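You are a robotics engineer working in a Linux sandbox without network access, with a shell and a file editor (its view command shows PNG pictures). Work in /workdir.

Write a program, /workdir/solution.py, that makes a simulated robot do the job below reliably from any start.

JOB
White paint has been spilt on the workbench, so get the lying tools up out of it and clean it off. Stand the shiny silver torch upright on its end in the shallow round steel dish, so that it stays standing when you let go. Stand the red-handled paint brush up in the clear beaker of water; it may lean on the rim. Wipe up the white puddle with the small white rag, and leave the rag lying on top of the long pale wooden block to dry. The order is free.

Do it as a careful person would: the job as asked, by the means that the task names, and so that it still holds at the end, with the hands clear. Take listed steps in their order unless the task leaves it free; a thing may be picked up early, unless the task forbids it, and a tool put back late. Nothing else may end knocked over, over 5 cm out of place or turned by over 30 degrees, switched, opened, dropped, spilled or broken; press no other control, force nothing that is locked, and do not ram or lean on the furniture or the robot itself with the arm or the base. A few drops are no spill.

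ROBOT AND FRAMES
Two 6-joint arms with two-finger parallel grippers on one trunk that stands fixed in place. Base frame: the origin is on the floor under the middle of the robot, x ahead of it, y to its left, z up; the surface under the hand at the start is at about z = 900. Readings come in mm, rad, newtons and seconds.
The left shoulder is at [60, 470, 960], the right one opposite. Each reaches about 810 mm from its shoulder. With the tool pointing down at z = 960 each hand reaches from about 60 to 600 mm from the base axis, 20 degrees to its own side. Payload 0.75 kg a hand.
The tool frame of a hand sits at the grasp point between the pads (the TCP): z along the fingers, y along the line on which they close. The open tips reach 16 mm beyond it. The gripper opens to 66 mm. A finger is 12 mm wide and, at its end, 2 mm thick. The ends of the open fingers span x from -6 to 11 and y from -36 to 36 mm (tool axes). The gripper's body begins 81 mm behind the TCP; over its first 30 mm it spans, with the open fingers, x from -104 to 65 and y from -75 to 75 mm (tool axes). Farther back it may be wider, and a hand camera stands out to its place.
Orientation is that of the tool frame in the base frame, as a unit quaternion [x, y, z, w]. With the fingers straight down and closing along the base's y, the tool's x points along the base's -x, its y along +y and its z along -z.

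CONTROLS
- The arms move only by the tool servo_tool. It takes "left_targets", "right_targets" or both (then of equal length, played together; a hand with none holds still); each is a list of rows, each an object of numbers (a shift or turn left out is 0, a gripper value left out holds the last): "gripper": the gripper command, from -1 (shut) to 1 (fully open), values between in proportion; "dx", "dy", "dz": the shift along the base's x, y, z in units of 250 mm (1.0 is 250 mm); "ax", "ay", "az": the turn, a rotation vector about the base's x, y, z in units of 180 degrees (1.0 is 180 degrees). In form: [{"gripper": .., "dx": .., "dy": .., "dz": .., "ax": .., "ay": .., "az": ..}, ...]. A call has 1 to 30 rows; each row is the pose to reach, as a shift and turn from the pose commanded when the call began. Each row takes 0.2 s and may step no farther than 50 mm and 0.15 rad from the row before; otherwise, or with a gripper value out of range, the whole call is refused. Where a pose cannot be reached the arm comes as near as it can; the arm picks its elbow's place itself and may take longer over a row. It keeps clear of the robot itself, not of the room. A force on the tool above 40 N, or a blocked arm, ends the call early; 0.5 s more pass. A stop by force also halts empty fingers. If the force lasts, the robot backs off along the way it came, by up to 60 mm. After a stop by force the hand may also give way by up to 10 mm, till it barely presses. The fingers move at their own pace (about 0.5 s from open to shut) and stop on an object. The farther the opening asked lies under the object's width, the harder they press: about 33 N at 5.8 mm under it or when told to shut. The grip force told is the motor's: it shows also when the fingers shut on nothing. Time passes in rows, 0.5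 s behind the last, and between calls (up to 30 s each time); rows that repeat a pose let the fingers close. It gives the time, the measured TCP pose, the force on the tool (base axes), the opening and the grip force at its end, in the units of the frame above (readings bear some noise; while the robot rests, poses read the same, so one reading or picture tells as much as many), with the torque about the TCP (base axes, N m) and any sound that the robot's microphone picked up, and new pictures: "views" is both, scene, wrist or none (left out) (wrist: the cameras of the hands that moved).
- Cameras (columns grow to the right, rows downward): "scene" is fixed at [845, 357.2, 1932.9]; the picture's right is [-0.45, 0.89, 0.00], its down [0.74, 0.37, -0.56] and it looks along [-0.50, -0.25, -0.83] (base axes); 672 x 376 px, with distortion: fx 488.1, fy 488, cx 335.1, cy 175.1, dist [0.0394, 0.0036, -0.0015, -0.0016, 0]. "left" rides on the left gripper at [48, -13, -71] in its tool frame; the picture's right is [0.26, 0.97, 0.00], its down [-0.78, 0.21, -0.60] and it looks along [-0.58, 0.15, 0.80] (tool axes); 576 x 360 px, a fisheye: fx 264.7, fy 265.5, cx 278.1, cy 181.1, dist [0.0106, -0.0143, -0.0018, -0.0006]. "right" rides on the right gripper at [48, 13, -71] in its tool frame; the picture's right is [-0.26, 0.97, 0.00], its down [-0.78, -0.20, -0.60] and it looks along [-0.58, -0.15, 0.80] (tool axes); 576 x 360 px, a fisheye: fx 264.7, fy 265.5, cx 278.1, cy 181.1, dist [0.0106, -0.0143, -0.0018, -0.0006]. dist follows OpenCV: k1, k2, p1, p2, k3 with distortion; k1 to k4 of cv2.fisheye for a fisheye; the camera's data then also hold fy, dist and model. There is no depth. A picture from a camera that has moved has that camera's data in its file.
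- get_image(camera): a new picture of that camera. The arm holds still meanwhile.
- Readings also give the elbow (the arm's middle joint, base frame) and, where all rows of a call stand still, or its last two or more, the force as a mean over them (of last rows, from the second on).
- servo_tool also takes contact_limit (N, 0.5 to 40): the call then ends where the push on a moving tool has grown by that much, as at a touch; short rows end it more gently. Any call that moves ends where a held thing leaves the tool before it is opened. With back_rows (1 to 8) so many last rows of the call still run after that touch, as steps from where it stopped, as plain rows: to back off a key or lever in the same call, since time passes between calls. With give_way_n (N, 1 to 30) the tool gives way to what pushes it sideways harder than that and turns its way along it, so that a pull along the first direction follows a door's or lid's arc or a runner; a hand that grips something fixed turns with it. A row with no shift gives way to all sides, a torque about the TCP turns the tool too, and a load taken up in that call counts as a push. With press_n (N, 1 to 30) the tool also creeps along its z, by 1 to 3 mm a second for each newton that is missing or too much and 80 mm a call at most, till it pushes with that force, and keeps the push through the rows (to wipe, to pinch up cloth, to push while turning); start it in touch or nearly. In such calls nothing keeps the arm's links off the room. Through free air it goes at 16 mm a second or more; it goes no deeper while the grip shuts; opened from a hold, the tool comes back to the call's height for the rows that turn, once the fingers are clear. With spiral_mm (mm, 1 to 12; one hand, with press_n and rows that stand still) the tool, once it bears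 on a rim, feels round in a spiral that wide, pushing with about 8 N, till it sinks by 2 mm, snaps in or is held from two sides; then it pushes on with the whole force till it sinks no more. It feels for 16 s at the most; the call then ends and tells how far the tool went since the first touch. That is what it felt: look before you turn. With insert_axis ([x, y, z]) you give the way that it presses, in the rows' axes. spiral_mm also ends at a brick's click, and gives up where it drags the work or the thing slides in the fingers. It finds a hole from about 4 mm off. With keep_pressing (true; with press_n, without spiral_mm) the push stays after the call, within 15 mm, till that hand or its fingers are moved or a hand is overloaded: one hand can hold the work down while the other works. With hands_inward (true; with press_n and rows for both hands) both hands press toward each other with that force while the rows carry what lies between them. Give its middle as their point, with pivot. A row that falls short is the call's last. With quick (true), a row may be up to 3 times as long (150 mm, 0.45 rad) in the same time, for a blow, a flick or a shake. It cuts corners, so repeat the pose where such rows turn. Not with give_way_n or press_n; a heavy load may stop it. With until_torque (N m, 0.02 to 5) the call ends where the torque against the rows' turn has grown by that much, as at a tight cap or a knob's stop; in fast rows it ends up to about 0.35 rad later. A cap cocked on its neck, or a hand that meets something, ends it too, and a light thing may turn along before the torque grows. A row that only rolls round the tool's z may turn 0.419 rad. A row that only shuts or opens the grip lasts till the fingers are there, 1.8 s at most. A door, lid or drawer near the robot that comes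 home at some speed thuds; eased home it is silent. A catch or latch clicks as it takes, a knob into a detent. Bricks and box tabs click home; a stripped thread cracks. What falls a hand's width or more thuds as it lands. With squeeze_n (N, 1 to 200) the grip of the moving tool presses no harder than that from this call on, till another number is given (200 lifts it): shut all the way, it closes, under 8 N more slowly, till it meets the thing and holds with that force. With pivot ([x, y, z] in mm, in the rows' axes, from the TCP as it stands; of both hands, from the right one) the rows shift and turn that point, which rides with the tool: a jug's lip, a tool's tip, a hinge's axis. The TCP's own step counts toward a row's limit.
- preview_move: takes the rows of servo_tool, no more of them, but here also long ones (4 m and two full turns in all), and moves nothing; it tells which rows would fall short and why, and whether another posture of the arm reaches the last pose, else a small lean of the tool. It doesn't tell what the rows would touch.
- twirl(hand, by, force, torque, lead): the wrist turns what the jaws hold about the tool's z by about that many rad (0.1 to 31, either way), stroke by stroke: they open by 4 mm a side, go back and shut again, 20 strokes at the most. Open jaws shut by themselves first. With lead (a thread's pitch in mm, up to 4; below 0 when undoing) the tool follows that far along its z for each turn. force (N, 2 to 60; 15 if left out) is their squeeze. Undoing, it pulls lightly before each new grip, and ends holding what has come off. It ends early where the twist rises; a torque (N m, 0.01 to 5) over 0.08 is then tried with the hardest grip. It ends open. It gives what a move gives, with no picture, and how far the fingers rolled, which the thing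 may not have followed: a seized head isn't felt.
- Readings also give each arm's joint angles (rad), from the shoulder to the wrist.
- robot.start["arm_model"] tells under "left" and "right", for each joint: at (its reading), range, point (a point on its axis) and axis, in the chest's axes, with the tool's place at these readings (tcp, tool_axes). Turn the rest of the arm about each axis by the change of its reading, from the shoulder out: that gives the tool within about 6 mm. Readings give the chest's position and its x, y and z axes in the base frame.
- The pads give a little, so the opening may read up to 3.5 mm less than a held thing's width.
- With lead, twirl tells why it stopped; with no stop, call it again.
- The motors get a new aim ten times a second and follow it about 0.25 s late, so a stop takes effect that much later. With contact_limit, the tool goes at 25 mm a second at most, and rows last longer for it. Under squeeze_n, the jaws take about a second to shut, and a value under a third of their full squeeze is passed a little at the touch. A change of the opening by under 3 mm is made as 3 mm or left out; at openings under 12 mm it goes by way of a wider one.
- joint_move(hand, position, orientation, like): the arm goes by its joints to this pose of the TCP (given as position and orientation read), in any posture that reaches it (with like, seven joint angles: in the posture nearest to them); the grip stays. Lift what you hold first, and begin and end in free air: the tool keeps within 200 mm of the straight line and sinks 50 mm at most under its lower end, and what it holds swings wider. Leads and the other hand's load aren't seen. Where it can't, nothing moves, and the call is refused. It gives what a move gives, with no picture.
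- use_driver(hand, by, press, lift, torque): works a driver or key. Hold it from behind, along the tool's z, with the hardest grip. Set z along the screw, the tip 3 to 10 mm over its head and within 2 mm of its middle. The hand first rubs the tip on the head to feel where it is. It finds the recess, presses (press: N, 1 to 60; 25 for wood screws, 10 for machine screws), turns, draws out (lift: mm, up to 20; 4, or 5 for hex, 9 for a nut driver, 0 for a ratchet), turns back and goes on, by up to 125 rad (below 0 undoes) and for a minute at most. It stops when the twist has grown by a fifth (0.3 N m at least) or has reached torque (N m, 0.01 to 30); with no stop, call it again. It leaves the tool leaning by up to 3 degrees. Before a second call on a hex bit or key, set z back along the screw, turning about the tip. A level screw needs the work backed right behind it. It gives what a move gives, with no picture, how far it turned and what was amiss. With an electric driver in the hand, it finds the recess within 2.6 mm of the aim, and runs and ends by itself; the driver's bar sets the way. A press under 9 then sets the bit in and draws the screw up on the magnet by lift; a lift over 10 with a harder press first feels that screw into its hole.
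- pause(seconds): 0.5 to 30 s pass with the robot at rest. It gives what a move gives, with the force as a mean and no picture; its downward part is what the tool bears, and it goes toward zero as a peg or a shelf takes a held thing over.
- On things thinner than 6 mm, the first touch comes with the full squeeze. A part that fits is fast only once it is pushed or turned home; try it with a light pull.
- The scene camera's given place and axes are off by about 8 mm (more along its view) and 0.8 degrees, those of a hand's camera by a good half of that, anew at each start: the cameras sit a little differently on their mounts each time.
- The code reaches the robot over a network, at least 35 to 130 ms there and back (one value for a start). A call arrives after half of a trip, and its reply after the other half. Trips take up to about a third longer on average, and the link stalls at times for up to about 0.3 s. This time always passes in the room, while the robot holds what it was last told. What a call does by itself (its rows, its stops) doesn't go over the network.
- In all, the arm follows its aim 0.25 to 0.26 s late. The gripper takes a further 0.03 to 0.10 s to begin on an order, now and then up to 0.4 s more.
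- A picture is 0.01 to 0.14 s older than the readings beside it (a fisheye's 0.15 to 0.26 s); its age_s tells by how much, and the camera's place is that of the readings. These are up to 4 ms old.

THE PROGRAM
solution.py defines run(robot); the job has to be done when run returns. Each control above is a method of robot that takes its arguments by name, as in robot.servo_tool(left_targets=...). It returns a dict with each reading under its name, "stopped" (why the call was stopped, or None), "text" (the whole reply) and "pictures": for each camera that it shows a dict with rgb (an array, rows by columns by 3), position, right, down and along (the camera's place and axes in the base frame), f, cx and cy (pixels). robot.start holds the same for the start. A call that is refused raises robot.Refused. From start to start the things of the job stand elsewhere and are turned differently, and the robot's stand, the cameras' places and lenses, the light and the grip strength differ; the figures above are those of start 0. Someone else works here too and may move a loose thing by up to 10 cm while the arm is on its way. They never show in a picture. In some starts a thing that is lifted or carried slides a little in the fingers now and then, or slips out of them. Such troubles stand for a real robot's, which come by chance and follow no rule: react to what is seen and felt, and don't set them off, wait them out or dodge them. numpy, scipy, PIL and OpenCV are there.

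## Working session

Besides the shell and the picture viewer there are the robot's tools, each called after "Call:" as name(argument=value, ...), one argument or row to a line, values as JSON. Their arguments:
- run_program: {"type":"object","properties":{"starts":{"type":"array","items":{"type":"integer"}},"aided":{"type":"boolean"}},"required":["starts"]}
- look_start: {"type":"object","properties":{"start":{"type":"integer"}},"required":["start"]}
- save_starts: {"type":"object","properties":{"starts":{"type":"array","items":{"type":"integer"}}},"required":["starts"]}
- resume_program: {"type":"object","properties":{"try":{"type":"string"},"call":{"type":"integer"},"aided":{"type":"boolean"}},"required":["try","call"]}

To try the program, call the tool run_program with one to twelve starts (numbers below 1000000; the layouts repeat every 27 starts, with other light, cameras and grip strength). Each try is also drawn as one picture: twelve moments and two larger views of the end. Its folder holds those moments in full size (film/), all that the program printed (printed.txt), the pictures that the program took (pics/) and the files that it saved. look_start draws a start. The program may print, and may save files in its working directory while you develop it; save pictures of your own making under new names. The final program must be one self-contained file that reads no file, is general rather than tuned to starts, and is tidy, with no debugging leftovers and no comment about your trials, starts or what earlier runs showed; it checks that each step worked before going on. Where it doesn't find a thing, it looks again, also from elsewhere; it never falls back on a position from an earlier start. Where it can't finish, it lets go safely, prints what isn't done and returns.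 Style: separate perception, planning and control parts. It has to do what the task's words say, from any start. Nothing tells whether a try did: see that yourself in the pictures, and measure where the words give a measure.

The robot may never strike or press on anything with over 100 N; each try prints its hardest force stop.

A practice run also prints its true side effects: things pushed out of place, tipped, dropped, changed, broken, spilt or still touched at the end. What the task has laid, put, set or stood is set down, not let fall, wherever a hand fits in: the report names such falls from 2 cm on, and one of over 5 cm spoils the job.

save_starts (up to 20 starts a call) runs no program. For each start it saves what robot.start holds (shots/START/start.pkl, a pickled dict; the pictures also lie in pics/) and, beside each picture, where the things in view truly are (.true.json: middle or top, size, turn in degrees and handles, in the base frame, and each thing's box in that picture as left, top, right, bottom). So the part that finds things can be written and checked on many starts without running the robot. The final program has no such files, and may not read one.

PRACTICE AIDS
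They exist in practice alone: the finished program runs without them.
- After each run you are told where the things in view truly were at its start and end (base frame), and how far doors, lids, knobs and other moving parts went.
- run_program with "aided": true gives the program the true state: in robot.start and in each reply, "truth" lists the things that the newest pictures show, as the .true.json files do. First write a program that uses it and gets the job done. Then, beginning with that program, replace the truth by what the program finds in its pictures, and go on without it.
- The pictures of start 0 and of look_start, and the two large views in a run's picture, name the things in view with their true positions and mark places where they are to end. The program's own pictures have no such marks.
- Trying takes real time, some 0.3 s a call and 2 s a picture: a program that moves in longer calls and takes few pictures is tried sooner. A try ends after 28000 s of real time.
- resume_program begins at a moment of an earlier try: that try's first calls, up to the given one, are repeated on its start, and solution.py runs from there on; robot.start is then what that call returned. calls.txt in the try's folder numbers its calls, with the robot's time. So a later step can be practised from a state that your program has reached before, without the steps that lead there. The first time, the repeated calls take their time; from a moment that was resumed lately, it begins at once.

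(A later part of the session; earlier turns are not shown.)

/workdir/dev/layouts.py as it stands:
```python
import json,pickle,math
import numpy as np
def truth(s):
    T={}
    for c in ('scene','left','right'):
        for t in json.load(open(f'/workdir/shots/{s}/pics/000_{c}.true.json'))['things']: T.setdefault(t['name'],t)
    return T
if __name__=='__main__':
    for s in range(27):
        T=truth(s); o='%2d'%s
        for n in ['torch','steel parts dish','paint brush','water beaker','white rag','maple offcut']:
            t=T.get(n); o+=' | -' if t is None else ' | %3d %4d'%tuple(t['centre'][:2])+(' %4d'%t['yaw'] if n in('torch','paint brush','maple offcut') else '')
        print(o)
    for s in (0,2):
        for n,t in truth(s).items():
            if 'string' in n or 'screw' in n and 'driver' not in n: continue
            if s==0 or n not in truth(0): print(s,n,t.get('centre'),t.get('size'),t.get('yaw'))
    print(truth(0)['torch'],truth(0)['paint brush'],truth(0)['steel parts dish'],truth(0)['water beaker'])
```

View /workdir/view/m0.png

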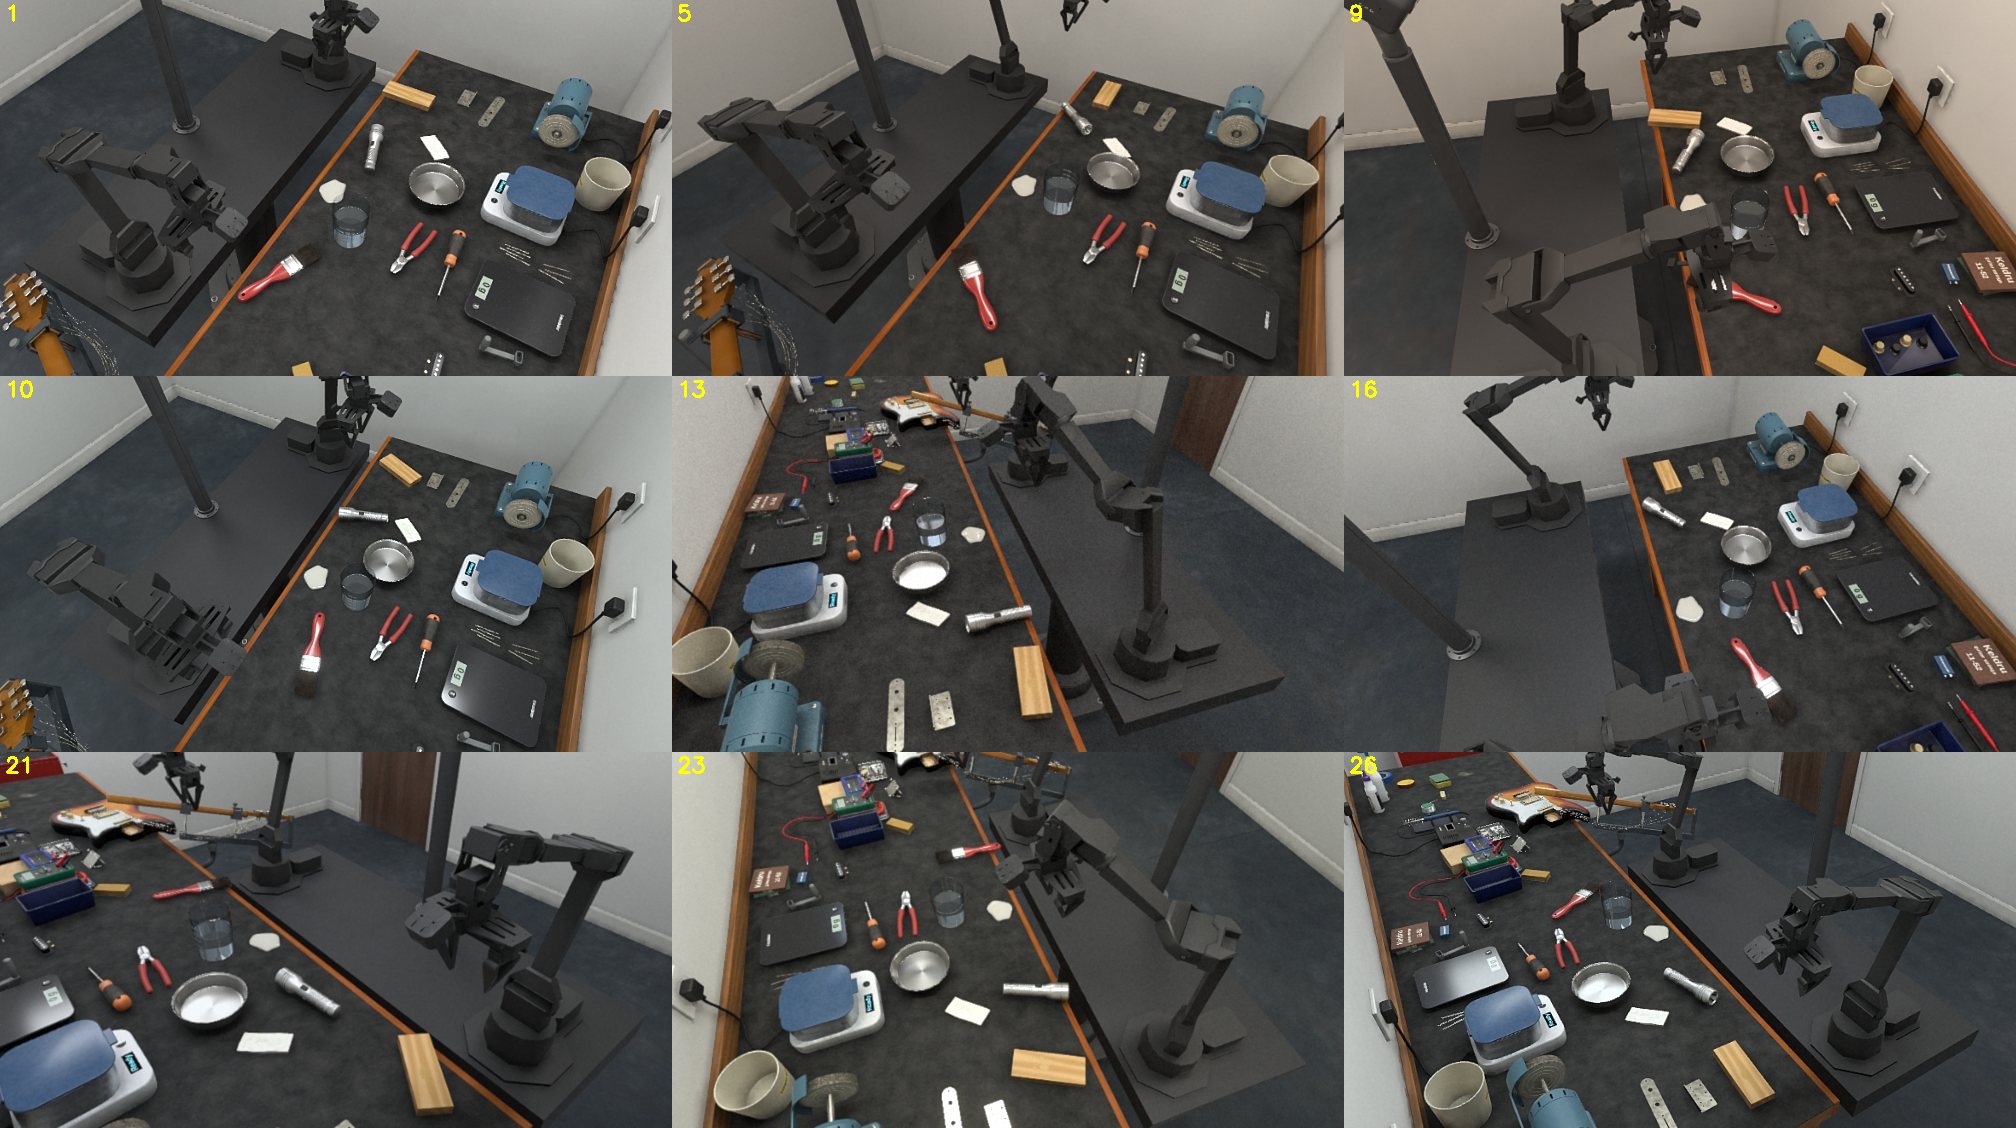

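```bash
cd /workdir
cat > dev/src/10_geometry.py <<'E'
"""Clears a paint spill: torch into the dish, brush into the beaker, puddle wiped, rag on the block.

The parts, in order: geometry, perception, planning, control, and the job that ties them together.
Lengths are in mm and angles in rad. Poses are in the base frame unless a name says otherwise.
"""
import itertools
import math
from dataclasses import dataclass

import cv2
import numpy as np
from scipy.spatial.transform import Rotation

# ======================================================================================
# Geometry
# ======================================================================================

BENCH = 900.0
UP = np.array([0.0, 0.0, 1.0])
SIDES = ("left", "right")


def rot_x(angle):
    c, s = math.cos(angle), math.sin(angle)
    return np.array([[1, 0, 0], [0, c, -s], [0, s, c]])


def rot_y(angle):
    c, s = math.cos(angle), math.sin(angle)
    return np.array([[c, 0, s], [0, 1, 0], [-s, 0, c]])


def rot_z(angle):
    c, s = math.cos(angle), math.sin(angle)
    return np.array([[c, -s, 0], [s, c, 0], [0, 0, 1]])


def turn_matrix(vector):
    return cv2.Rodrigues(np.asarray(vector, float))[0]


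def turn_vector(matrix):
    return Rotation.from_matrix(matrix).as_rotvec()


def heading(yaw):
    return np.array([math.cos(yaw), math.sin(yaw), 0.0])


def bearing(vector):
    return math.atan2(vector[1], vector[0])


def length(vectors):
    return np.linalg.norm(vectors, axis=-1)


def pointing(yaw, tilt):
    """Tool axes with the fingers down, swung forward by `tilt` toward `yaw`."""
    return rot_z(yaw) @ rot_y(math.pi - tilt)


class Pose:
    """A place `p` and the axes `R` (as columns) of a frame."""

    def __init__(self, p, R=None):
        self.p = np.array(p, float)
        self.R = np.eye(3) if R is None else np.array(R, float)

    def __matmul__(self, other):
        return Pose(self.p + self.R @ other.p, self.R @ other.R)

    def inverse(self):
        return Pose(-self.p @ self.R, self.R.T)

    def apply(self, points):
        return np.asarray(points, float) @ self.R.T + self.p

    def shifted(self, shift):
        return Pose(self.p + shift, self.R)

    def distance_to(self, other):
        return length(other.p - self.p)

    def angle_to(self, other):
        return math.acos(np.clip((np.trace(self.R.T @ other.R) - 1) / 2, -1, 1))

    def toward(self, other, share):
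        turn = turn_vector(other.R @ self.R.T)
        return Pose(self.p + share * (other.p - self.p), turn_matrix(share * turn) @ self.R)

    @property
    def yaw(self):
        return bearing(self.R[:, 0])


@dataclass
class ReadingError:
    """How a hand truly lies against its reading: a shift, and a turn about the TCP."""
    shift: np.ndarray
    turn: np.ndarray

    def true_pose(self, read):
        return Pose(read.p + self.shift, self.turn @ read.R)

    def read_pose(self, true):
        return Pose(true.p - self.shift, self.turn.T @ true.R)


NO_ERROR = ReadingError(np.zeros(3), np.eye(3))


# --- The arms. Joints: waist, shoulder, elbow, forearm roll, wrist pitch, wrist roll. ---

SHOULDERS = {"left": np.array([60.0, 470.0, 960.0]), "right": np.array([60.0, -470.0, 960.0])}
JOINT_SIGNS = {"left": np.array([-1, 1, 1, -1, 1, -1]), "right": np.ones(6)}
JOINT_LOW = np.array([-3.054, -1.815, 0.035, -3.054, -1.833, -3.054])
JOINT_HIGH = np.array([3.054, 1.222, 3.107, 3.054, 2.199, 3.054])
UPPER_ARM, FOREARM, HAND_LENGTH, ELBOW_OFFSET = 305.9, 300.0, 199.8, 0.196
FULL_GAP = 66.0


def arm_shape(side, q):
    """The elbow's place, the wrist's place and the tool's pose at the joint angles q."""
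    waist = rot_z(q[0])
    elbow = SHOULDERS[side] + waist @ rot_y(q[1] + ELBOW_OFFSET)[:, 2] * UPPER_ARM
    forearm = waist @ rot_y(q[1] + q[2])
    wrist = elbow + forearm[:, 2] * FOREARM
    axes = forearm @ rot_z(q[3]) @ rot_y(q[4]) @ rot_z(q[5])
    return elbow, wrist, Pose(wrist + axes[:, 2] * HAND_LENGTH, axes)


def joints_for(side, tool):
    """The joint angles for a tool pose (elbow up, wrist unflipped), or None if out of range."""
    reach = tool.p - tool.R[:, 2] * HAND_LENGTH - SHOULDERS[side]
    cos_bend = (reach @ reach - UPPER_ARM ** 2 - FOREARM ** 2) / (2 * UPPER_ARM * FOREARM)
    if abs(cos_bend) >= 1:
        return None
    bend = math.acos(cos_bend)
    lean = (math.atan2(length(reach[:2]), reach[2])
            - math.atan2(FOREARM * math.sin(bend), UPPER_ARM + FOREARM * cos_bend))
    waist = bearing(reach)
    wrist = (rot_z(waist) @ rot_y(lean + bend)).T @ tool.R
    q = np.array([waist, lean - ELBOW_OFFSET, bend + ELBOW_OFFSET, bearing(wrist[:, 2]),
                  math.acos(np.clip(wrist[2, 2], -1, 1)), math.atan2(wrist[2, 1], -wrist[2, 0])])
    return q if (q > JOINT_LOW).all() and (q < JOINT_HIGH).all() else None


def ball_row(start, end, count):
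    """Balls (x, y, z, radius) spread evenly between two balls."""
    return np.linspace(start, end, count)


def moved_balls(pose, balls):
    return np.column_stack([pose.apply(balls[:, :3]), balls[:, 3]])


FINGER_BALLS = np.vstack([ball_row((2, s * 35, 10, 6), (0, s * 50, -62, 22), 5) for s in (-1, 1)])
CAMERA_MOUNT_BALLS = np.array([(-82, -15, -103, 22), (-82, 15, -103, 22), (-86, 0, -125, 28)], float)
PALM_BALLS = np.vstack([
    [(x, y, -101, 20) for x in (-45, 0, 35) for y in (-55, 0, 55)],
    [(48, -13, -78, 20), (48, 13, -78, 20), (0, 0, -140, 48)],
    CAMERA_MOUNT_BALLS])


def arm_balls(side, q, fingers=True):
    """Balls that enclose an arm from the middle of its upper arm on."""
    elbow, wrist, tool = arm_shape(side, q)
    links = [ball_row((*(SHOULDERS[side] + elbow) / 2, 40), (*elbow, 60), 3),
             ball_row((*elbow, 55), (*wrist, 42), 7), moved_balls(tool, PALM_BALLS)]
    return np.vstack(links + [moved_balls(tool, FINGER_BALLS)] * fingers)


# --- The things. A long thing's x runs from its middle to the end it is to stand on. ---

TORCH_LENGTH, TORCH_HEAD, TORCH_BODY = 167.0, 22.0, 17.0
BRUSH_LENGTH, BRUSH_WIDTH, BRUSH_THICKNESS = 220.0, 51.0, 17.0
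DISH_RADIUS, DISH_HEIGHT, DISH_FLOOR = 74.0, 42.0, 14.0
BEAKER_RADIUS, BEAKER_HEIGHT, BEAKER_FLOOR = 47.0, 120.0, 4.0
BLOCK_LENGTH, BLOCK_WIDTH, BLOCK_HEIGHT = 160.0, 60.0, 20.0
RAG_LENGTH, RAG_WIDTH = 96.0, 45.0

THING_BALLS = {
    "torch": ball_row((-66, 0, 0, 19), (64, 0, 0, 25), 6),
    "brush": np.vstack([ball_row((-98, 0, 0, 12), (10, 0, 0, 14), 6),
                        *(ball_row((30, y, 0, 13), (99, y, 0, 13), 4) for y in (-14, 14))]),
    "block": np.vstack([ball_row((-62, y, 0, 20), (62, y, 0, 20), 6) for y in (-13, 13)]),
    "rag": ball_row((-30, 0, 0, 20), (30, 0, 0, 20), 3),
}
VESSELS = {"dish": (DISH_RADIUS, DISH_HEIGHT), "beaker": (BEAKER_RADIUS, BEAKER_HEIGHT)}
E
cat > dev/src/30_planning.py <<'E'


# ======================================================================================
# Planning
# ======================================================================================

class Obstacles:
    """What a hand has to keep clear of: the bench, the things on it and the other arm."""

    def __init__(self, things, other_arm, without=()):
        known = {name: pose for name, pose in things.items() if name not in without}
        self.balls = np.vstack([other_arm] + [moved_balls(pose, THING_BALLS[name])
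                                              for name, pose in known.items()
                                              if name in ("torch", "brush", "block")])
        self.vessels = [(known[name].p[:2], *size) for name, size in VESSELS.items() if name in known]

    def clearance(self, balls, bench=True):
        """The least distance from the balls to any obstacle."""
        centres, radii = balls[:, :3], balls[:, 3]
        least = (length(centres[:, None] - self.balls[:, :3]) - self.balls[:, 3]).min(axis=1)
        for middle, radius, height in self.vessels:
            beside, above = length(centres[:, :2] - middle) - radius, centres[:, 2] - BENCH - height
            least = np.minimum(least, np.hypot(np.maximum(beside, 0), np.maximum(above, 0)))
        if bench:
            least = np.minimum(least, centres[:, 2] - BENCH)
        return float((least - radii).min())


def shortfall(value, wanted, scale):
    """A cost that is zero from `wanted` up, and 1 at `scale` below it."""
    return (max(wanted - value, 0.0) / scale) ** 2


class Planner:
    """Chooses hand poses and ways for one arm. Poses are true poses; joint angles are readings."""

    def __init__(self, side, q, error, obstacles):
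        self.side, self.q, self.error, self.obstacles = side, q, error, obstacles

    def joints(self, tool):
        return joints_for(self.side, self.error.read_pose(tool))

    def outward(self, point):
        return bearing(point - SHOULDERS[self.side])

    def cost(self, tool):
        """How awkward a pose is: stretched, near a joint's end, near a singularity or an obstacle."""
        q = self.joints(tool)
        if q is None or q[2] < 0.55 or q[4] < 0.15:
            return math.inf
        to_limit = min((q - JOINT_LOW).min(), (JOINT_HIGH - q).min())
        elbow, wrist, read = arm_shape(self.side, q)
        mount = read.apply(CAMERA_MOUNT_BALLS[:, :3])
        to_forearm = length(mount[:, None] - np.linspace(wrist, elbow, 16)).min()
        body = arm_balls(self.side, q, fingers=False) + (*self.error.shift, 0)
        to_body = self.obstacles.clearance(body)
        to_fingers = self.obstacles.clearance(moved_balls(tool, FINGER_BALLS), bench=False)
        if to_limit < 0.05 or to_forearm < 55 or to_body < 2 or to_fingers < -8:
            return math.inf
        return (shortfall(q[2], 1.2, 0.25) + shortfall(q[4], 0.45, 0.15) + shortfall(to_limit, 0.2, 0.1)
                + shortfall(to_forearm, 75, 15) + shortfall(to_body, 30, 10) + shortfall(to_fingers, 12, 10))

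    def series_cost(self, tools, from_here=False):
        """The cost of poses that the hand is to pass on straight lines, one after the other."""
        costs = [self.cost(tool) for tool in tools]
        if math.isinf(max(costs)):
            return math.inf
        joints = np.array([self.joints(tool) for tool in tools])
        if len(tools) > 1 and np.abs(np.diff(joints, axis=0)).max() > 1.5:
            return math.inf
        return max(costs) + from_here * 0.3 * np.abs(joints[0] - self.q).max()

    def route(self, goal, load=None):
        """Joint angles along a free way to the joint angles `goal`, arched upward as far as needed.

        `load` holds the balls of what the hand carries, in the tool frame.
        """
        def clearance(q):
            balls = arm_balls(self.side, q)
            if load is not None:
                balls = np.vstack([balls, moved_balls(arm_shape(self.side, q)[2], load)])
            return self.obstacles.clearance(balls + (*self.error.shift, 0))

        shares = np.linspace(0, 1, 41)
        wanted = np.minimum(40, np.minimum(clearance(self.q) - 3 + 250 * shares,
                                           clearance(goal) - 3 + 250 * (1 - shares)))
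        arch = np.outer(np.sin(math.pi * shares) ** 0.7, (0, -1, 0, 0, 0, 0))
        best, best_lack = None, math.inf
        for lift in (0, 0.1, 0.2, 0.3, 0.45, 0.6, 0.8):
            way = self.q + np.outer(shares, goal - self.q) + lift * arch
            lack = max(want - clearance(q) for want, q in zip(wanted, way))
            if lack < best_lack - 1:
                best, best_lack = way, lack
            if lack <= 0:
                break
        return best

    def lookout(self, point, height=300.0, sidestep=0.0):
        """A pose from which the hand's camera sees `point` clear of the fingers."""
        options = []
        for tilt, rise in itertools.product((0.0, 0.2, 0.4, 0.6, 0.8), (0, 60, 120)):
            yaw = self.outward(point) + sidestep
            back = (height + rise + 70) * math.tan(tilt + 0.26) - 70 * math.sin(tilt) - 48 * math.cos(tilt)
            tool = Pose((*(point - heading(yaw) * back)[:2], BENCH + height + rise), pointing(yaw, tilt))
            near_base = shortfall(length((tool.p - SHOULDERS[self.side])[:2]), 230, 40)
            options.append((self.cost(tool) + near_base + tilt + rise / 60, tool))
        return cheapest(options)


def cheapest(options):
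    """The choice of the (cost, choice) pair with the least cost; None if none is possible."""
    cost, choice = min(options, key=lambda option: option[0], default=(math.inf, None))
    return None if math.isinf(cost) else choice


def tip_depth(tool):
    """How far the fingertips reach below the TCP."""
    corners = np.array([(x, y, 16) for x in (-6, 11) for y in (-35, 35)])
    return -(corners @ tool.R.T)[:, 2].min()


@dataclass
class Grasp:
    look: Pose   # from here the hand's camera checks the thing
    tool: Pose   # here the fingers shut
    hold: Pose   # the thing in the tool frame once it is gripped


@dataclass
class Placing:
    hover: Pose  # over the place, with the held thing clear of its rim
    seat: Pose   # where the held thing touches down
    away: Pose   # where the open hand withdraws to


def grasp_of(thing, along, tilt, roll, skew, tip_height):
    """The grasp `along` the x of a lying thing. With a `skew` the jaws turn the thing as they shut."""
    point = thing.apply((along, 0, 0))
    tool = Pose(point, pointing(thing.yaw + skew, tilt) @ rot_z(roll))
    tool.p[2] = max(BENCH + tip_height + tip_depth(tool), point[2] - 2)
    gripped = Pose(point, rot_z(skew) @ thing.R) @ Pose((-along, 0, 0))
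    backward = tool.R[:, 0] * (1, 1, 0)
    return Grasp(tool.shifted(75 * UP + 25 * backward), tool, tool.inverse() @ gripped)


def plan_grasp(planner, thing, styles, plan_sequel, tip_height):
    """The best grasp of a lying thing among `styles`, rows of (cost, along, tilt, roll).

    `plan_sequel(hold)` gives the (cost, plan) options for what is to be done with the thing.
    """
    options = []
    for style_cost, along, tilt, roll in styles:
        grasps = []
        for skew in (0, -0.12, 0.12, -0.24, 0.24):
            grasp = grasp_of(thing, along, tilt, roll, skew, tip_height)
            cost = planner.series_cost([grasp.look, grasp.tool], from_here=True)
            grasps.append((cost + style_cost + 10 * abs(skew), grasp))
        options.append(min(grasps, key=lambda option: option[0]))
    best = (math.inf, None)
    for cost, grasp in sorted(options, key=lambda option: option[0]):
        if cost < best[0]:
            total = cost + min(sequel_cost for sequel_cost, _ in plan_sequel(grasp.hold))
            best = min(best, (total, grasp), key=lambda option: option[0])
    return best


def upright_options(planner, hold, foot, half_length, lean, foot_shift, rise):
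    """Ways to stand a held long thing on the point `foot`, its top leaning away from the hand."""
    options = []
    facing = math.copysign(1, -hold.R[2, 2])
    for offset in np.radians(np.arange(-70, 71, 10)):
        yaw = planner.outward(foot) + offset
        roll = math.atan2(-hold.R[1, 2], hold.R[1, 1] * hold.R[2, 2] * facing * np.sign(-hold.R[0, 0]))
        axes = rot_z(yaw + math.pi) @ rot_y(math.pi / 2 - lean)
        thing = Pose(foot - heading(yaw) * foot_shift - axes[:, 0] * half_length, axes)
        seat = thing @ hold.inverse()
        placing = Placing(seat.shifted(rise * UP), seat, seat.shifted(-70 * seat.R[:, 2] + 10 * UP))
        options.append((planner.series_cost([placing.hover, placing.seat, placing.away], from_here=True),
                        placing))
    return options


def torch_options(planner, hold, dish):
    foot = np.array([*dish.p[:2], BENCH + DISH_FLOOR])
    return upright_options(planner, hold, foot, TORCH_LENGTH / 2, 0.0, 0.0, DISH_HEIGHT - DISH_FLOOR + 30)


def brush_options(planner, hold, beaker):
    foot = np.array([*beaker.p[:2], BENCH + BEAKER_FLOOR + 4])
    return upright_options(planner, hold, foot, BRUSH_LENGTH / 2, 0.2, 10.0, BEAKER_HEIGHT + 25)


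# With roll 0 the foot lies on the side that the hand's camera looks to.
TORCH_STYLES = [(abs(along + 23) / 8 + abs(tilt - 0.3) * 3 + 3 * (roll > 0), along, tilt, roll)
                for along in (-23, -33, -43) for tilt in np.arange(-0.1, 0.55, 0.1) for roll in (0, math.pi)]
BRUSH_STYLES = [(abs(along + 58) / 10 + abs(tilt - 0.15) * 3 + 5 * (roll > 0), along, tilt, roll)
                for along in (-58, -72) for tilt in np.arange(-0.35, 0.5, 0.1) for roll in (0, math.pi)]
E
sed -i '/roll = math.atan2(-hold.R\[1, 2\]/d; /facing = math.copysign/d' dev/src/30_planning.py
cat > dev/tplan.py <<'E'
import sys,time; sys.path.insert(0,'/workdir/dev')
from layouts import truth
for f in ('10_geometry','30_planning'): exec(open(f'/workdir/dev/src/{f}.py').read())
np.set_printoptions(precision=2,suppress=True,linewidth=200)
N={'torch':'torch','steel parts dish':'dish','paint brush':'brush','water beaker':'beaker','white rag':'rag','maple offcut':'block'}
def things(s):
    T={N[k]:Pose(t['centre'],rot_z(math.radians(t.get('yaw',-41.6)))) for k,t in truth(s).items() if k in N}
    T['torch'].p[2]=919; return T
PARK={s:joints_for(s,Pose(SHOULDERS[s]+(230,0,250),pointing(0,0))) for s in SIDES}
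def plan(T,name,side,styles,opt,tgt):
    o='right' if side=='left' else 'left'
    P=Planner(side,PARK[side],NO_ERROR,Obstacles(T,arm_balls(o,PARK[o]),[name]))
    c,g=plan_grasp(P,T[name],styles,lambda h:opt(P,h,T[tgt]),2)
    if g is None: return c,None,None,P
    return c,g,cheapest(opt(P,g.hold,T[tgt])),P
if __name__=='__main__':
  for s in range(27):
    T=things(s); out='%2d'%s
    for a in (('torch','left',TORCH_STYLES,torch_options,'dish'),('brush','right',BRUSH_STYLES,brush_options,'beaker')):
        t=time.time(); c,g,pl,P=plan(T,*a)
        if g is None: out+=' | none'; continue
        h=g.hold; out+=' | c%.1f %s tilt%.1f s%.0f g%s p%s %.1fs'%(c,'B' if h.R[0,0]<0 else 'A',math.asin(h.R[2,0]),h.inverse().p[0],P.joints(g.tool)[2:].round(1),P.joints(pl.seat)[2:].round(1),time.time()-t)
    print(out)
E
python dev/tplan.py
```

```text
 0 | c0.7 B tilt0.3 s-23 g[ 1.8 -0.2  0.9  0.5] p[ 1.6 -1.6  0.7 -1.2] 0.1s | c1.3 B tilt0.2 s-58 g[ 1.6  0.1  1.3 -2.5] p[1.6 1.4 0.9 1.4] 0.1s
 1 | c4.8 A tilt0.2 s-23 g[1.  0.1 1.6 0.4] p[ 1.3 -1.7  0.7  1.9] 0.1s | c0.9 B tilt0.1 s-58 g[ 2.2  0.2  1.  -1.1] p[ 1.7 -1.4  0.9 -1.4] 0.1s
 2 | c1.1 B tilt0.3 s-23 g[ 1.9  0.2  1.3 -2.4] p[ 1.6 -1.5  0.9 -1.2] 0.1s | c1.3 B tilt0.2 s-58 g[ 1.9  0.1  1.2 -2.3] p[ 1.7 -1.4  0.7 -1.5] 0.1s
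 3 | c1.1 B tilt0.3 s-23 g[ 1.6  0.3  1.3 -2.1] p[ 1.3 -1.6  0.5 -1.4] 0.1s | c1.2 B tilt0.2 s-58 g[ 1.9 -0.2  1.1  1.7] p[ 1.6 -1.4  0.5 -1.6] 0.1s
 4 | c0.8 B tilt0.3 s-23 g[ 2.  -0.3  0.9  1.2] p[ 1.4 -1.5  0.7 -1.4] 0.1s | c1.6 B tilt0.0 s-58 g[ 2.   0.1  1.1 -1.6] p[1.5 1.6 0.5 1.4] 0.1s
 5 | c0.8 B tilt0.3 s-23 g[ 2.1 -0.1  0.8  0.4] p[1.3 1.6 0.5 1.4] 0.1s | c1.9 B tilt-0.0 s-58 g[ 1.5 -0.   1.2 -2.4] p[ 1.5 -1.9  0.5 -1.1] 0.1s
 6 | c0.8 B tilt0.3 s-23 g[ 2.1 -0.2  0.8  0.6] p[1.4 1.5 0.7 1.4] 0.1s | c0.8 B tilt0.1 s-58 g[ 1.8 -0.1  1.   0.4] p[ 1.7 -1.4  0.9 -1.4] 0.1s
 7 | c0.8 B tilt0.3 s-23 g[ 2.2 -0.2  0.8  0.7] p[ 1.6 -1.6  0.7 -1.2] 0.1s | c1.2 B tilt0.2 s-58 g[ 1.5 -0.2  1.3  1.9] p[ 1.7 -1.4  0.7 -1.5] 0.1s
 8 | c3.7 A tilt0.3 s-23 g[ 1.3 -0.   1.6 -0.1] p[ 1.4 -1.6  0.5  1.8] 0.1s | c5.0 B tilt-0.0 s-58 g[1.5 0.  1.2 2.9] p[ 1.6 -1.8  0.7 -1.1] 0.1s
 9 | c1.2 B tilt0.3 s-23 g[ 1.4  0.3  1.4 -2. ] p[ 1.5 -1.6  0.7 -1.3] 0.1s | c1.3 B tilt0.2 s-58 g[ 1.7  0.1  1.3 -2.3] p[ 1.7 -1.4  0.9 -1.4] 0.1s
10 | c1.1 B tilt0.3 s-23 g[ 1.5 -0.3  1.4  2.2] p[ 1.5 -1.6  0.7 -1.3] 0.1s | c1.7 B tilt-0.0 s-58 g[1.8 0.1 1.1 1.8] p[ 1.7 -1.7  1.  -1.1] 0.1s
11 | c4.9 A tilt0.2 s-23 g[1.2 0.1 1.5 0.3] p[ 1.1  1.6  0.5 -1.8] 0.2s | c1.5 B tilt0.0 s-58 g[ 1.7 -0.1  1.2  1.7] p[ 1.6 -1.7  0.5 -1.3] 0.1s
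12 | c4.4 A tilt0.2 s-23 g[1.1 0.1 1.5 0.6] p[ 1.4 -1.6  0.9  1.9] 0.2s | c2.4 B tilt-0.0 s-58 g[ 1.2 -0.   1.3 -1.8] p[ 1.6 -1.8  0.7 -1.1] 0.1s
13 | c0.7 B tilt0.3 s-23 g[ 2.2  0.2  0.8 -0.8] p[ 1.6 -1.6  0.7 -1.2] 0.1s | c5.5 B tilt-0.2 s-58 g[1.2 0.2 1.2 2.3] p[1.4 1.8 1.2 1.1] 0.1s
14 | c1.1 B tilt0.3 s-23 g[ 1.6  0.3  1.2 -1.7] p[1.3 1.5 0.5 1.5] 0.1s | c0.9 B tilt0.2 s-58 g[ 2.3 -0.   0.9  0.1] p[ 1.7 -1.4  0.7 -1.5] 0.1s
15 | c1.0 B tilt0.3 s-23 g[ 2.  -0.3  1.1  1.7] p[ 1.3 -1.5  0.7 -1.4] 0.1s | c0.8 B tilt0.1 s-58 g[ 2.  -0.1  1.   0.8] p[ 1.7 -1.4  0.9 -1.4] 0.1s
16 | c3.8 B tilt0.2 s-23 g[ 1.3  0.1  1.5 -2.8] p[1.1 1.7 0.5 1.4] 0.2s | c1.8 B tilt0.0 s-58 g[ 1.3 -0.1  1.3  1.8] p[ 1.6 -1.7  0.5 -1.3] 0.1s
17 | c1.3 B tilt0.2 s-23 g[ 1.5  0.2  1.2 -1.2] p[1.2 1.8 0.5 1.3] 0.1s | c1.7 B tilt-0.0 s-58 g[ 1.8 -0.1  1.1 -1.4] p[ 1.5 -1.9  0.5 -1.1] 0.1s
18 | c0.8 B tilt0.3 s-23 g[ 1.4 -0.3  1.1  1. ] p[1.3 1.5 0.7 1.4] 0.1s | c2.1 B tilt0.0 s-58 g[ 1.6  0.   1.3 -2.9] p[ 1.6 -1.5  0.9 -1.3] 0.1s
19 | c0.7 B tilt0.3 s-23 g[ 1.5 -0.2  1.   0.8] p[ 1.5 -1.6  0.7 -1.3] 0.1s | c0.8 B tilt0.2 s-58 g[ 2.   0.1  1.  -0.8] p[1.7 1.4 0.9 1.4] 0.1s
20 | c2.1 B tilt0.2 s-23 g[ 1.3  0.2  1.4 -2.1] p[1.2 1.6 0.9 1.3] 0.1s | c8.5 B tilt-0.1 s-58 g[ 1.4 -0.   1.1 -2.8] p[1.8 2.  0.8 0.9] 0.1s
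21 | c0.8 B tilt0.3 s-23 g[ 1.9 -0.2  0.9  0.8] p[ 1.4 -1.6  0.7 -1.3] 0.1s | c1.7 B tilt0.1 s-58 g[ 1.9  0.   1.3 -2.9] p[ 1.7 -1.3  1.1 -1.4] 0.1s
22 | c0.8 B tilt0.3 s-23 g[ 1.8 -0.3  0.9  0.9] p[1.4 1.5 0.7 1.4] 0.1s | c1.5 B tilt-0.0 s-58 g[1.4 0.  1.3 0. ] p[ 1.5 -1.9  0.5 -1.1] 0.1s
23 | c2.3 B tilt0.2 s-23 g[ 1.8 -0.   1.3  2.9] p[ 1.3 -1.6  0.9 -1.3] 0.1s | c0.9 B tilt0.2 s-58 g[ 2.4 -0.1  0.9  0.8] p[ 1.6 -1.4  0.7 -1.5] 0.1s
24 | c1.7 B tilt0.2 s-23 g[ 1.5 -0.1  1.4  2.8] p[ 1.2 -1.5  1.1 -1.3] 0.1s | c1.0 B tilt0.2 s-58 g[ 1.9  0.1  1.  -1.1] p[ 1.6 -1.4  0.7 -1.5] 0.1s
25 | c0.8 B tilt0.3 s-23 g[ 1.6 -0.3  1.1  1.3] p[ 1.5 -1.6  0.7 -1.3] 0.1s | c1.4 B tilt0.2 s-58 g[ 1.8  0.2  1.2 -1.7] p[1.5 1.4 0.5 1.6] 0.1s
26 | c2.7 B tilt0.2 s-23 g[ 1.3  0.1  1.5 -2.8] p[ 1.3 -1.6  0.9 -1.3] 0.1s | c2.4 B tilt-0.0 s-58 g[1.5 0.  1.2 2.9] p[1.9 1.5 1.4 1.1] 0.1s
```

```bash
cd /workdir && cat > dev/tplan2.py <<'E'
exec(open('/workdir/dev/tplan.py').read().split("if __name__")[0])
TB=[s for s in TORCH_STYLES if s[3]==0]; BB=[s for s in BRUSH_STYLES if s[3]==0]
for s in (1,8,11,12):
    c,g,pl,P=plan(things(s),'torch','left',TB,torch_options,'dish'); h=g.hold
    print(s,'c%.1f tilt%.1f s%.0f g%s p%s'%(c,math.asin(h.R[2,0]),h.inverse().p[0],P.joints(g.tool)[2:].round(1),P.joints(pl.seat)[2:].round(1)))
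rng=np.random.default_rng(0)
for name,side,B,AB,opt,tgt in (('torch','left',TB,TORCH_STYLES,torch_options,'dish'),('brush','right',BB,BRUSH_STYLES,brush_options,'beaker')):
  for mv in (name,tgt):
    cb=[];ca=[]
    for k in range(160):
        T=things(k%27); 
        for _ in range(100):
            U=dict(T); U[mv]=Pose(T[mv].p+heading(rng.uniform(0,6.3))*rng.uniform(40,100),T[mv].R)
            if U[mv].p[0]<T['rag'].p[0]-215: continue
            bl=moved_balls(U[mv],THING_BALLS[mv]) if mv in THING_BALLS else np.array([[*U[mv].p[:2],915,VESSELS[mv][0]]])
            if Obstacles(U,np.array([[0,0,0,1.]]),[mv]).clearance(bl,bench=False)>0: break
        cb.append(plan(U,name,side,B,opt,tgt)[0]); ca.append(plan(U,name,side,AB,opt,tgt)[0])
    cb=np.array(cb);ca=np.array(ca)
    print(name,'moved',mv,'B inf',np.isinf(cb).mean(),'>10',(cb>10).mean(),'AB inf',np.isinf(ca).mean(),(ca>10).mean())
E
python dev/tplan2.py
```

```text
1 c8.0 tilt0.1 s-23 g[ 1.2  0.   1.5 -2.7] p[1.3 1.9 0.8 1.1]
8 c4.3 tilt0.2 s-23 g[ 1.4 -0.   1.5  2.9] p[ 1.3 -1.7  0.7 -1.2]
11 c4.9 tilt0.1 s-23 g[ 1.3  0.   1.4 -2.8] p[ 1.1 -2.   0.5 -1.1]
12 c5.3 tilt0.2 s-23 g[ 1.1  0.1  1.6 -2.5] p[ 1.2 -1.5  1.1 -1.3]
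torch moved torch B inf 0.04375 >10 0.1125 AB inf 0.0 0.03125
torch moved dish B inf 0.0125 >10 0.025 AB inf 0.0125 0.025
brush moved brush B inf 0.05 >10 0.0625 AB inf 0.025 0.0625
brush moved beaker B inf 0.0125 >10 0.0375 AB inf 0.0125 0.0375
```

```bash
cd /workdir && python - <<'E'
import pickle,glob,collections
c=collections.Counter()
for f in glob.glob('runs/*/log.pkl'):
    for n,k,r in pickle.load(open(f,'rb')):
        if r.get('stopped'): c[r['stopped'][:150]]+=1
for k,v in c.most_common(12): print(v,k)
log=pickle.load(open('runs/004_start0/log.pkl','rb'))
for n,k,r in log[2:4]: print(n,r['text'][:900]); print([k for k in r])
E
```

```text
3 stopped in row 25 (left hand): the force on the tool passed its limit at 40 N (the readings are from after the stop); the commanded pose is now the me
2 stopped in row 3 (left hand): the force on the tool passed its limit at 40 N (the readings are from after the stop) (hand on the other arm); the comma
1 stopped in row 1 (left hand): the force on the tool passed its limit at 40 N (the readings are from after the stop); the commanded pose is now the mea
1 stopped in row 4 (left hand): the force on the tool passed its limit at 40 N (the readings are from after the stop) (hand on the other arm); the comma
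1 stopped in row 7 (left hand): the held thing left the tool; the commanded pose is now the measured one
1 stopped in row 11 (left hand): the force on the tool changed by as much as was asked; the commanded pose now lies on the row's line, as far along as t
1 stopped in row 9 (left hand): the force on the tool changed by as much as was asked; the commanded pose now lies on the row's line, as far along as th
1 stopped in row 3 (left hand): the force on the tool changed by as much as was asked; the commanded pose now lies on the row's line, as far along as th
pause clock: 2.9
left_position: [373.1, 324.3, 1063.4]
left_orientation: [-0.001, 1.0, -0.003, -0.001]
left_wrist_force: [1.4, -1.1, 6.7]
left_mean force: [1.17, -1.46, 6.84]
left_torque: [0.16, 0.32, 0.05]
left_finger_gap: 66.0
left_gripper_force: 0.0
left_joint angles: [0.433, -0.047, 0.0, 1.614, 0.005, 1.574, 0.433]
left_elbow: [101.1, 451.1, 1262.2]
right_position: [300.4, -470.4, 1158.3]
right_orientation: [0.002, 1.0, -0.001, -0.003]
right_wrist_force: [0.0, 0.0, 1.1]
right_mean force: [0.64, -0.3, 0.79]
right_torque: [0.04, -0.07, -0.01]
right_finger_gap: 66.0
right_gripper_force: 0.0
right_joint angles: [0.0, -0.337, 0.0, 1.585, -0.002, 1.901, 0.002]
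right_elbow: [17.0, -470.0, 1262.9]
chest position: [-0.2, -0.0, 959.8]
chest axes: [[1.0, 0.0, 0.0], [0.0, 1.0, 0.0], [0.0, 0.0, 1.0]]
['stopped', 'text', 'clock', 'left_position', 'left_orientation', 'left_wrist_force', 'left_mean force', 'left_torque', 'left_finger_gap', 'left_gripper_force', 'left_joint angles', 'left_elbow', 'right_position', 'right_orientation', 'right_wrist_force', 'right_mean force', 'right_torque', 'right_finger_gap', 'right_gripper_force', 'right_joint angles', 'right_elbow', 'chest position', 'chest axes', 'truth', 'pictures']
pause clock: 4.5
left_position: [373.1, 324.4, 1063.0]
left_orientation: [-0.001, 1.0, -0.003, -0.002]
left_wrist_force: [0.7, -0.8, 4.7]
left_mean force: [0.49, -1.39, 5.81]
left_torque: [0.15, 0.28, 0.03]
left_finger_gap: 66.0
left_gripper_force: 0.0
left_joint angles: [0.431, -0.047, 0.0, 1.616, 0.005, 1.574, 0.433]
left_elbow: [101.1, 451.1, 1262.2]
right_position: [300.3, -470.4, 1158.3]
right_orientation: [0.002, 1.0, -0.001, -0.003]
right_wrist_force: [1.1, -0.5, 1.3]
right_mean force: [0.77, -0.54, 0.77]
right_torque: [0.06, -0.06, 0.06]
right_finger_gap: 66.0
right_gripper_force: 0.0
right_joint angles: [0.0, -0.337, 0.0, 1.585, -0.002, 1.901, 0.002]
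right_elbow: [17.0, -470.0, 1262.9]
chest position: [-0.2, -0.0, 959.8]
chest axes: [[1.0, 0.0, 0.0], [0.0, 1.0, 0.0], [0.0, 0.0, 1.0]]
['stopped', 'text', 'clock', 'left_position', 'left_orientation', 'left_wrist_force', 'left_mean force', 'left_torque', 'left_finger_gap', 'left_gripper_force', 'left_joint angles', 'left_elbow', 'right_position', 'right_orientation', 'right_wrist_force', 'right_mean force', 'right_torque', 'right_finger_gap', 'right_gripper_force', 'right_joint angles', 'right_elbow', 'chest position', 'chest axes', 'truth', 'pictures']
```

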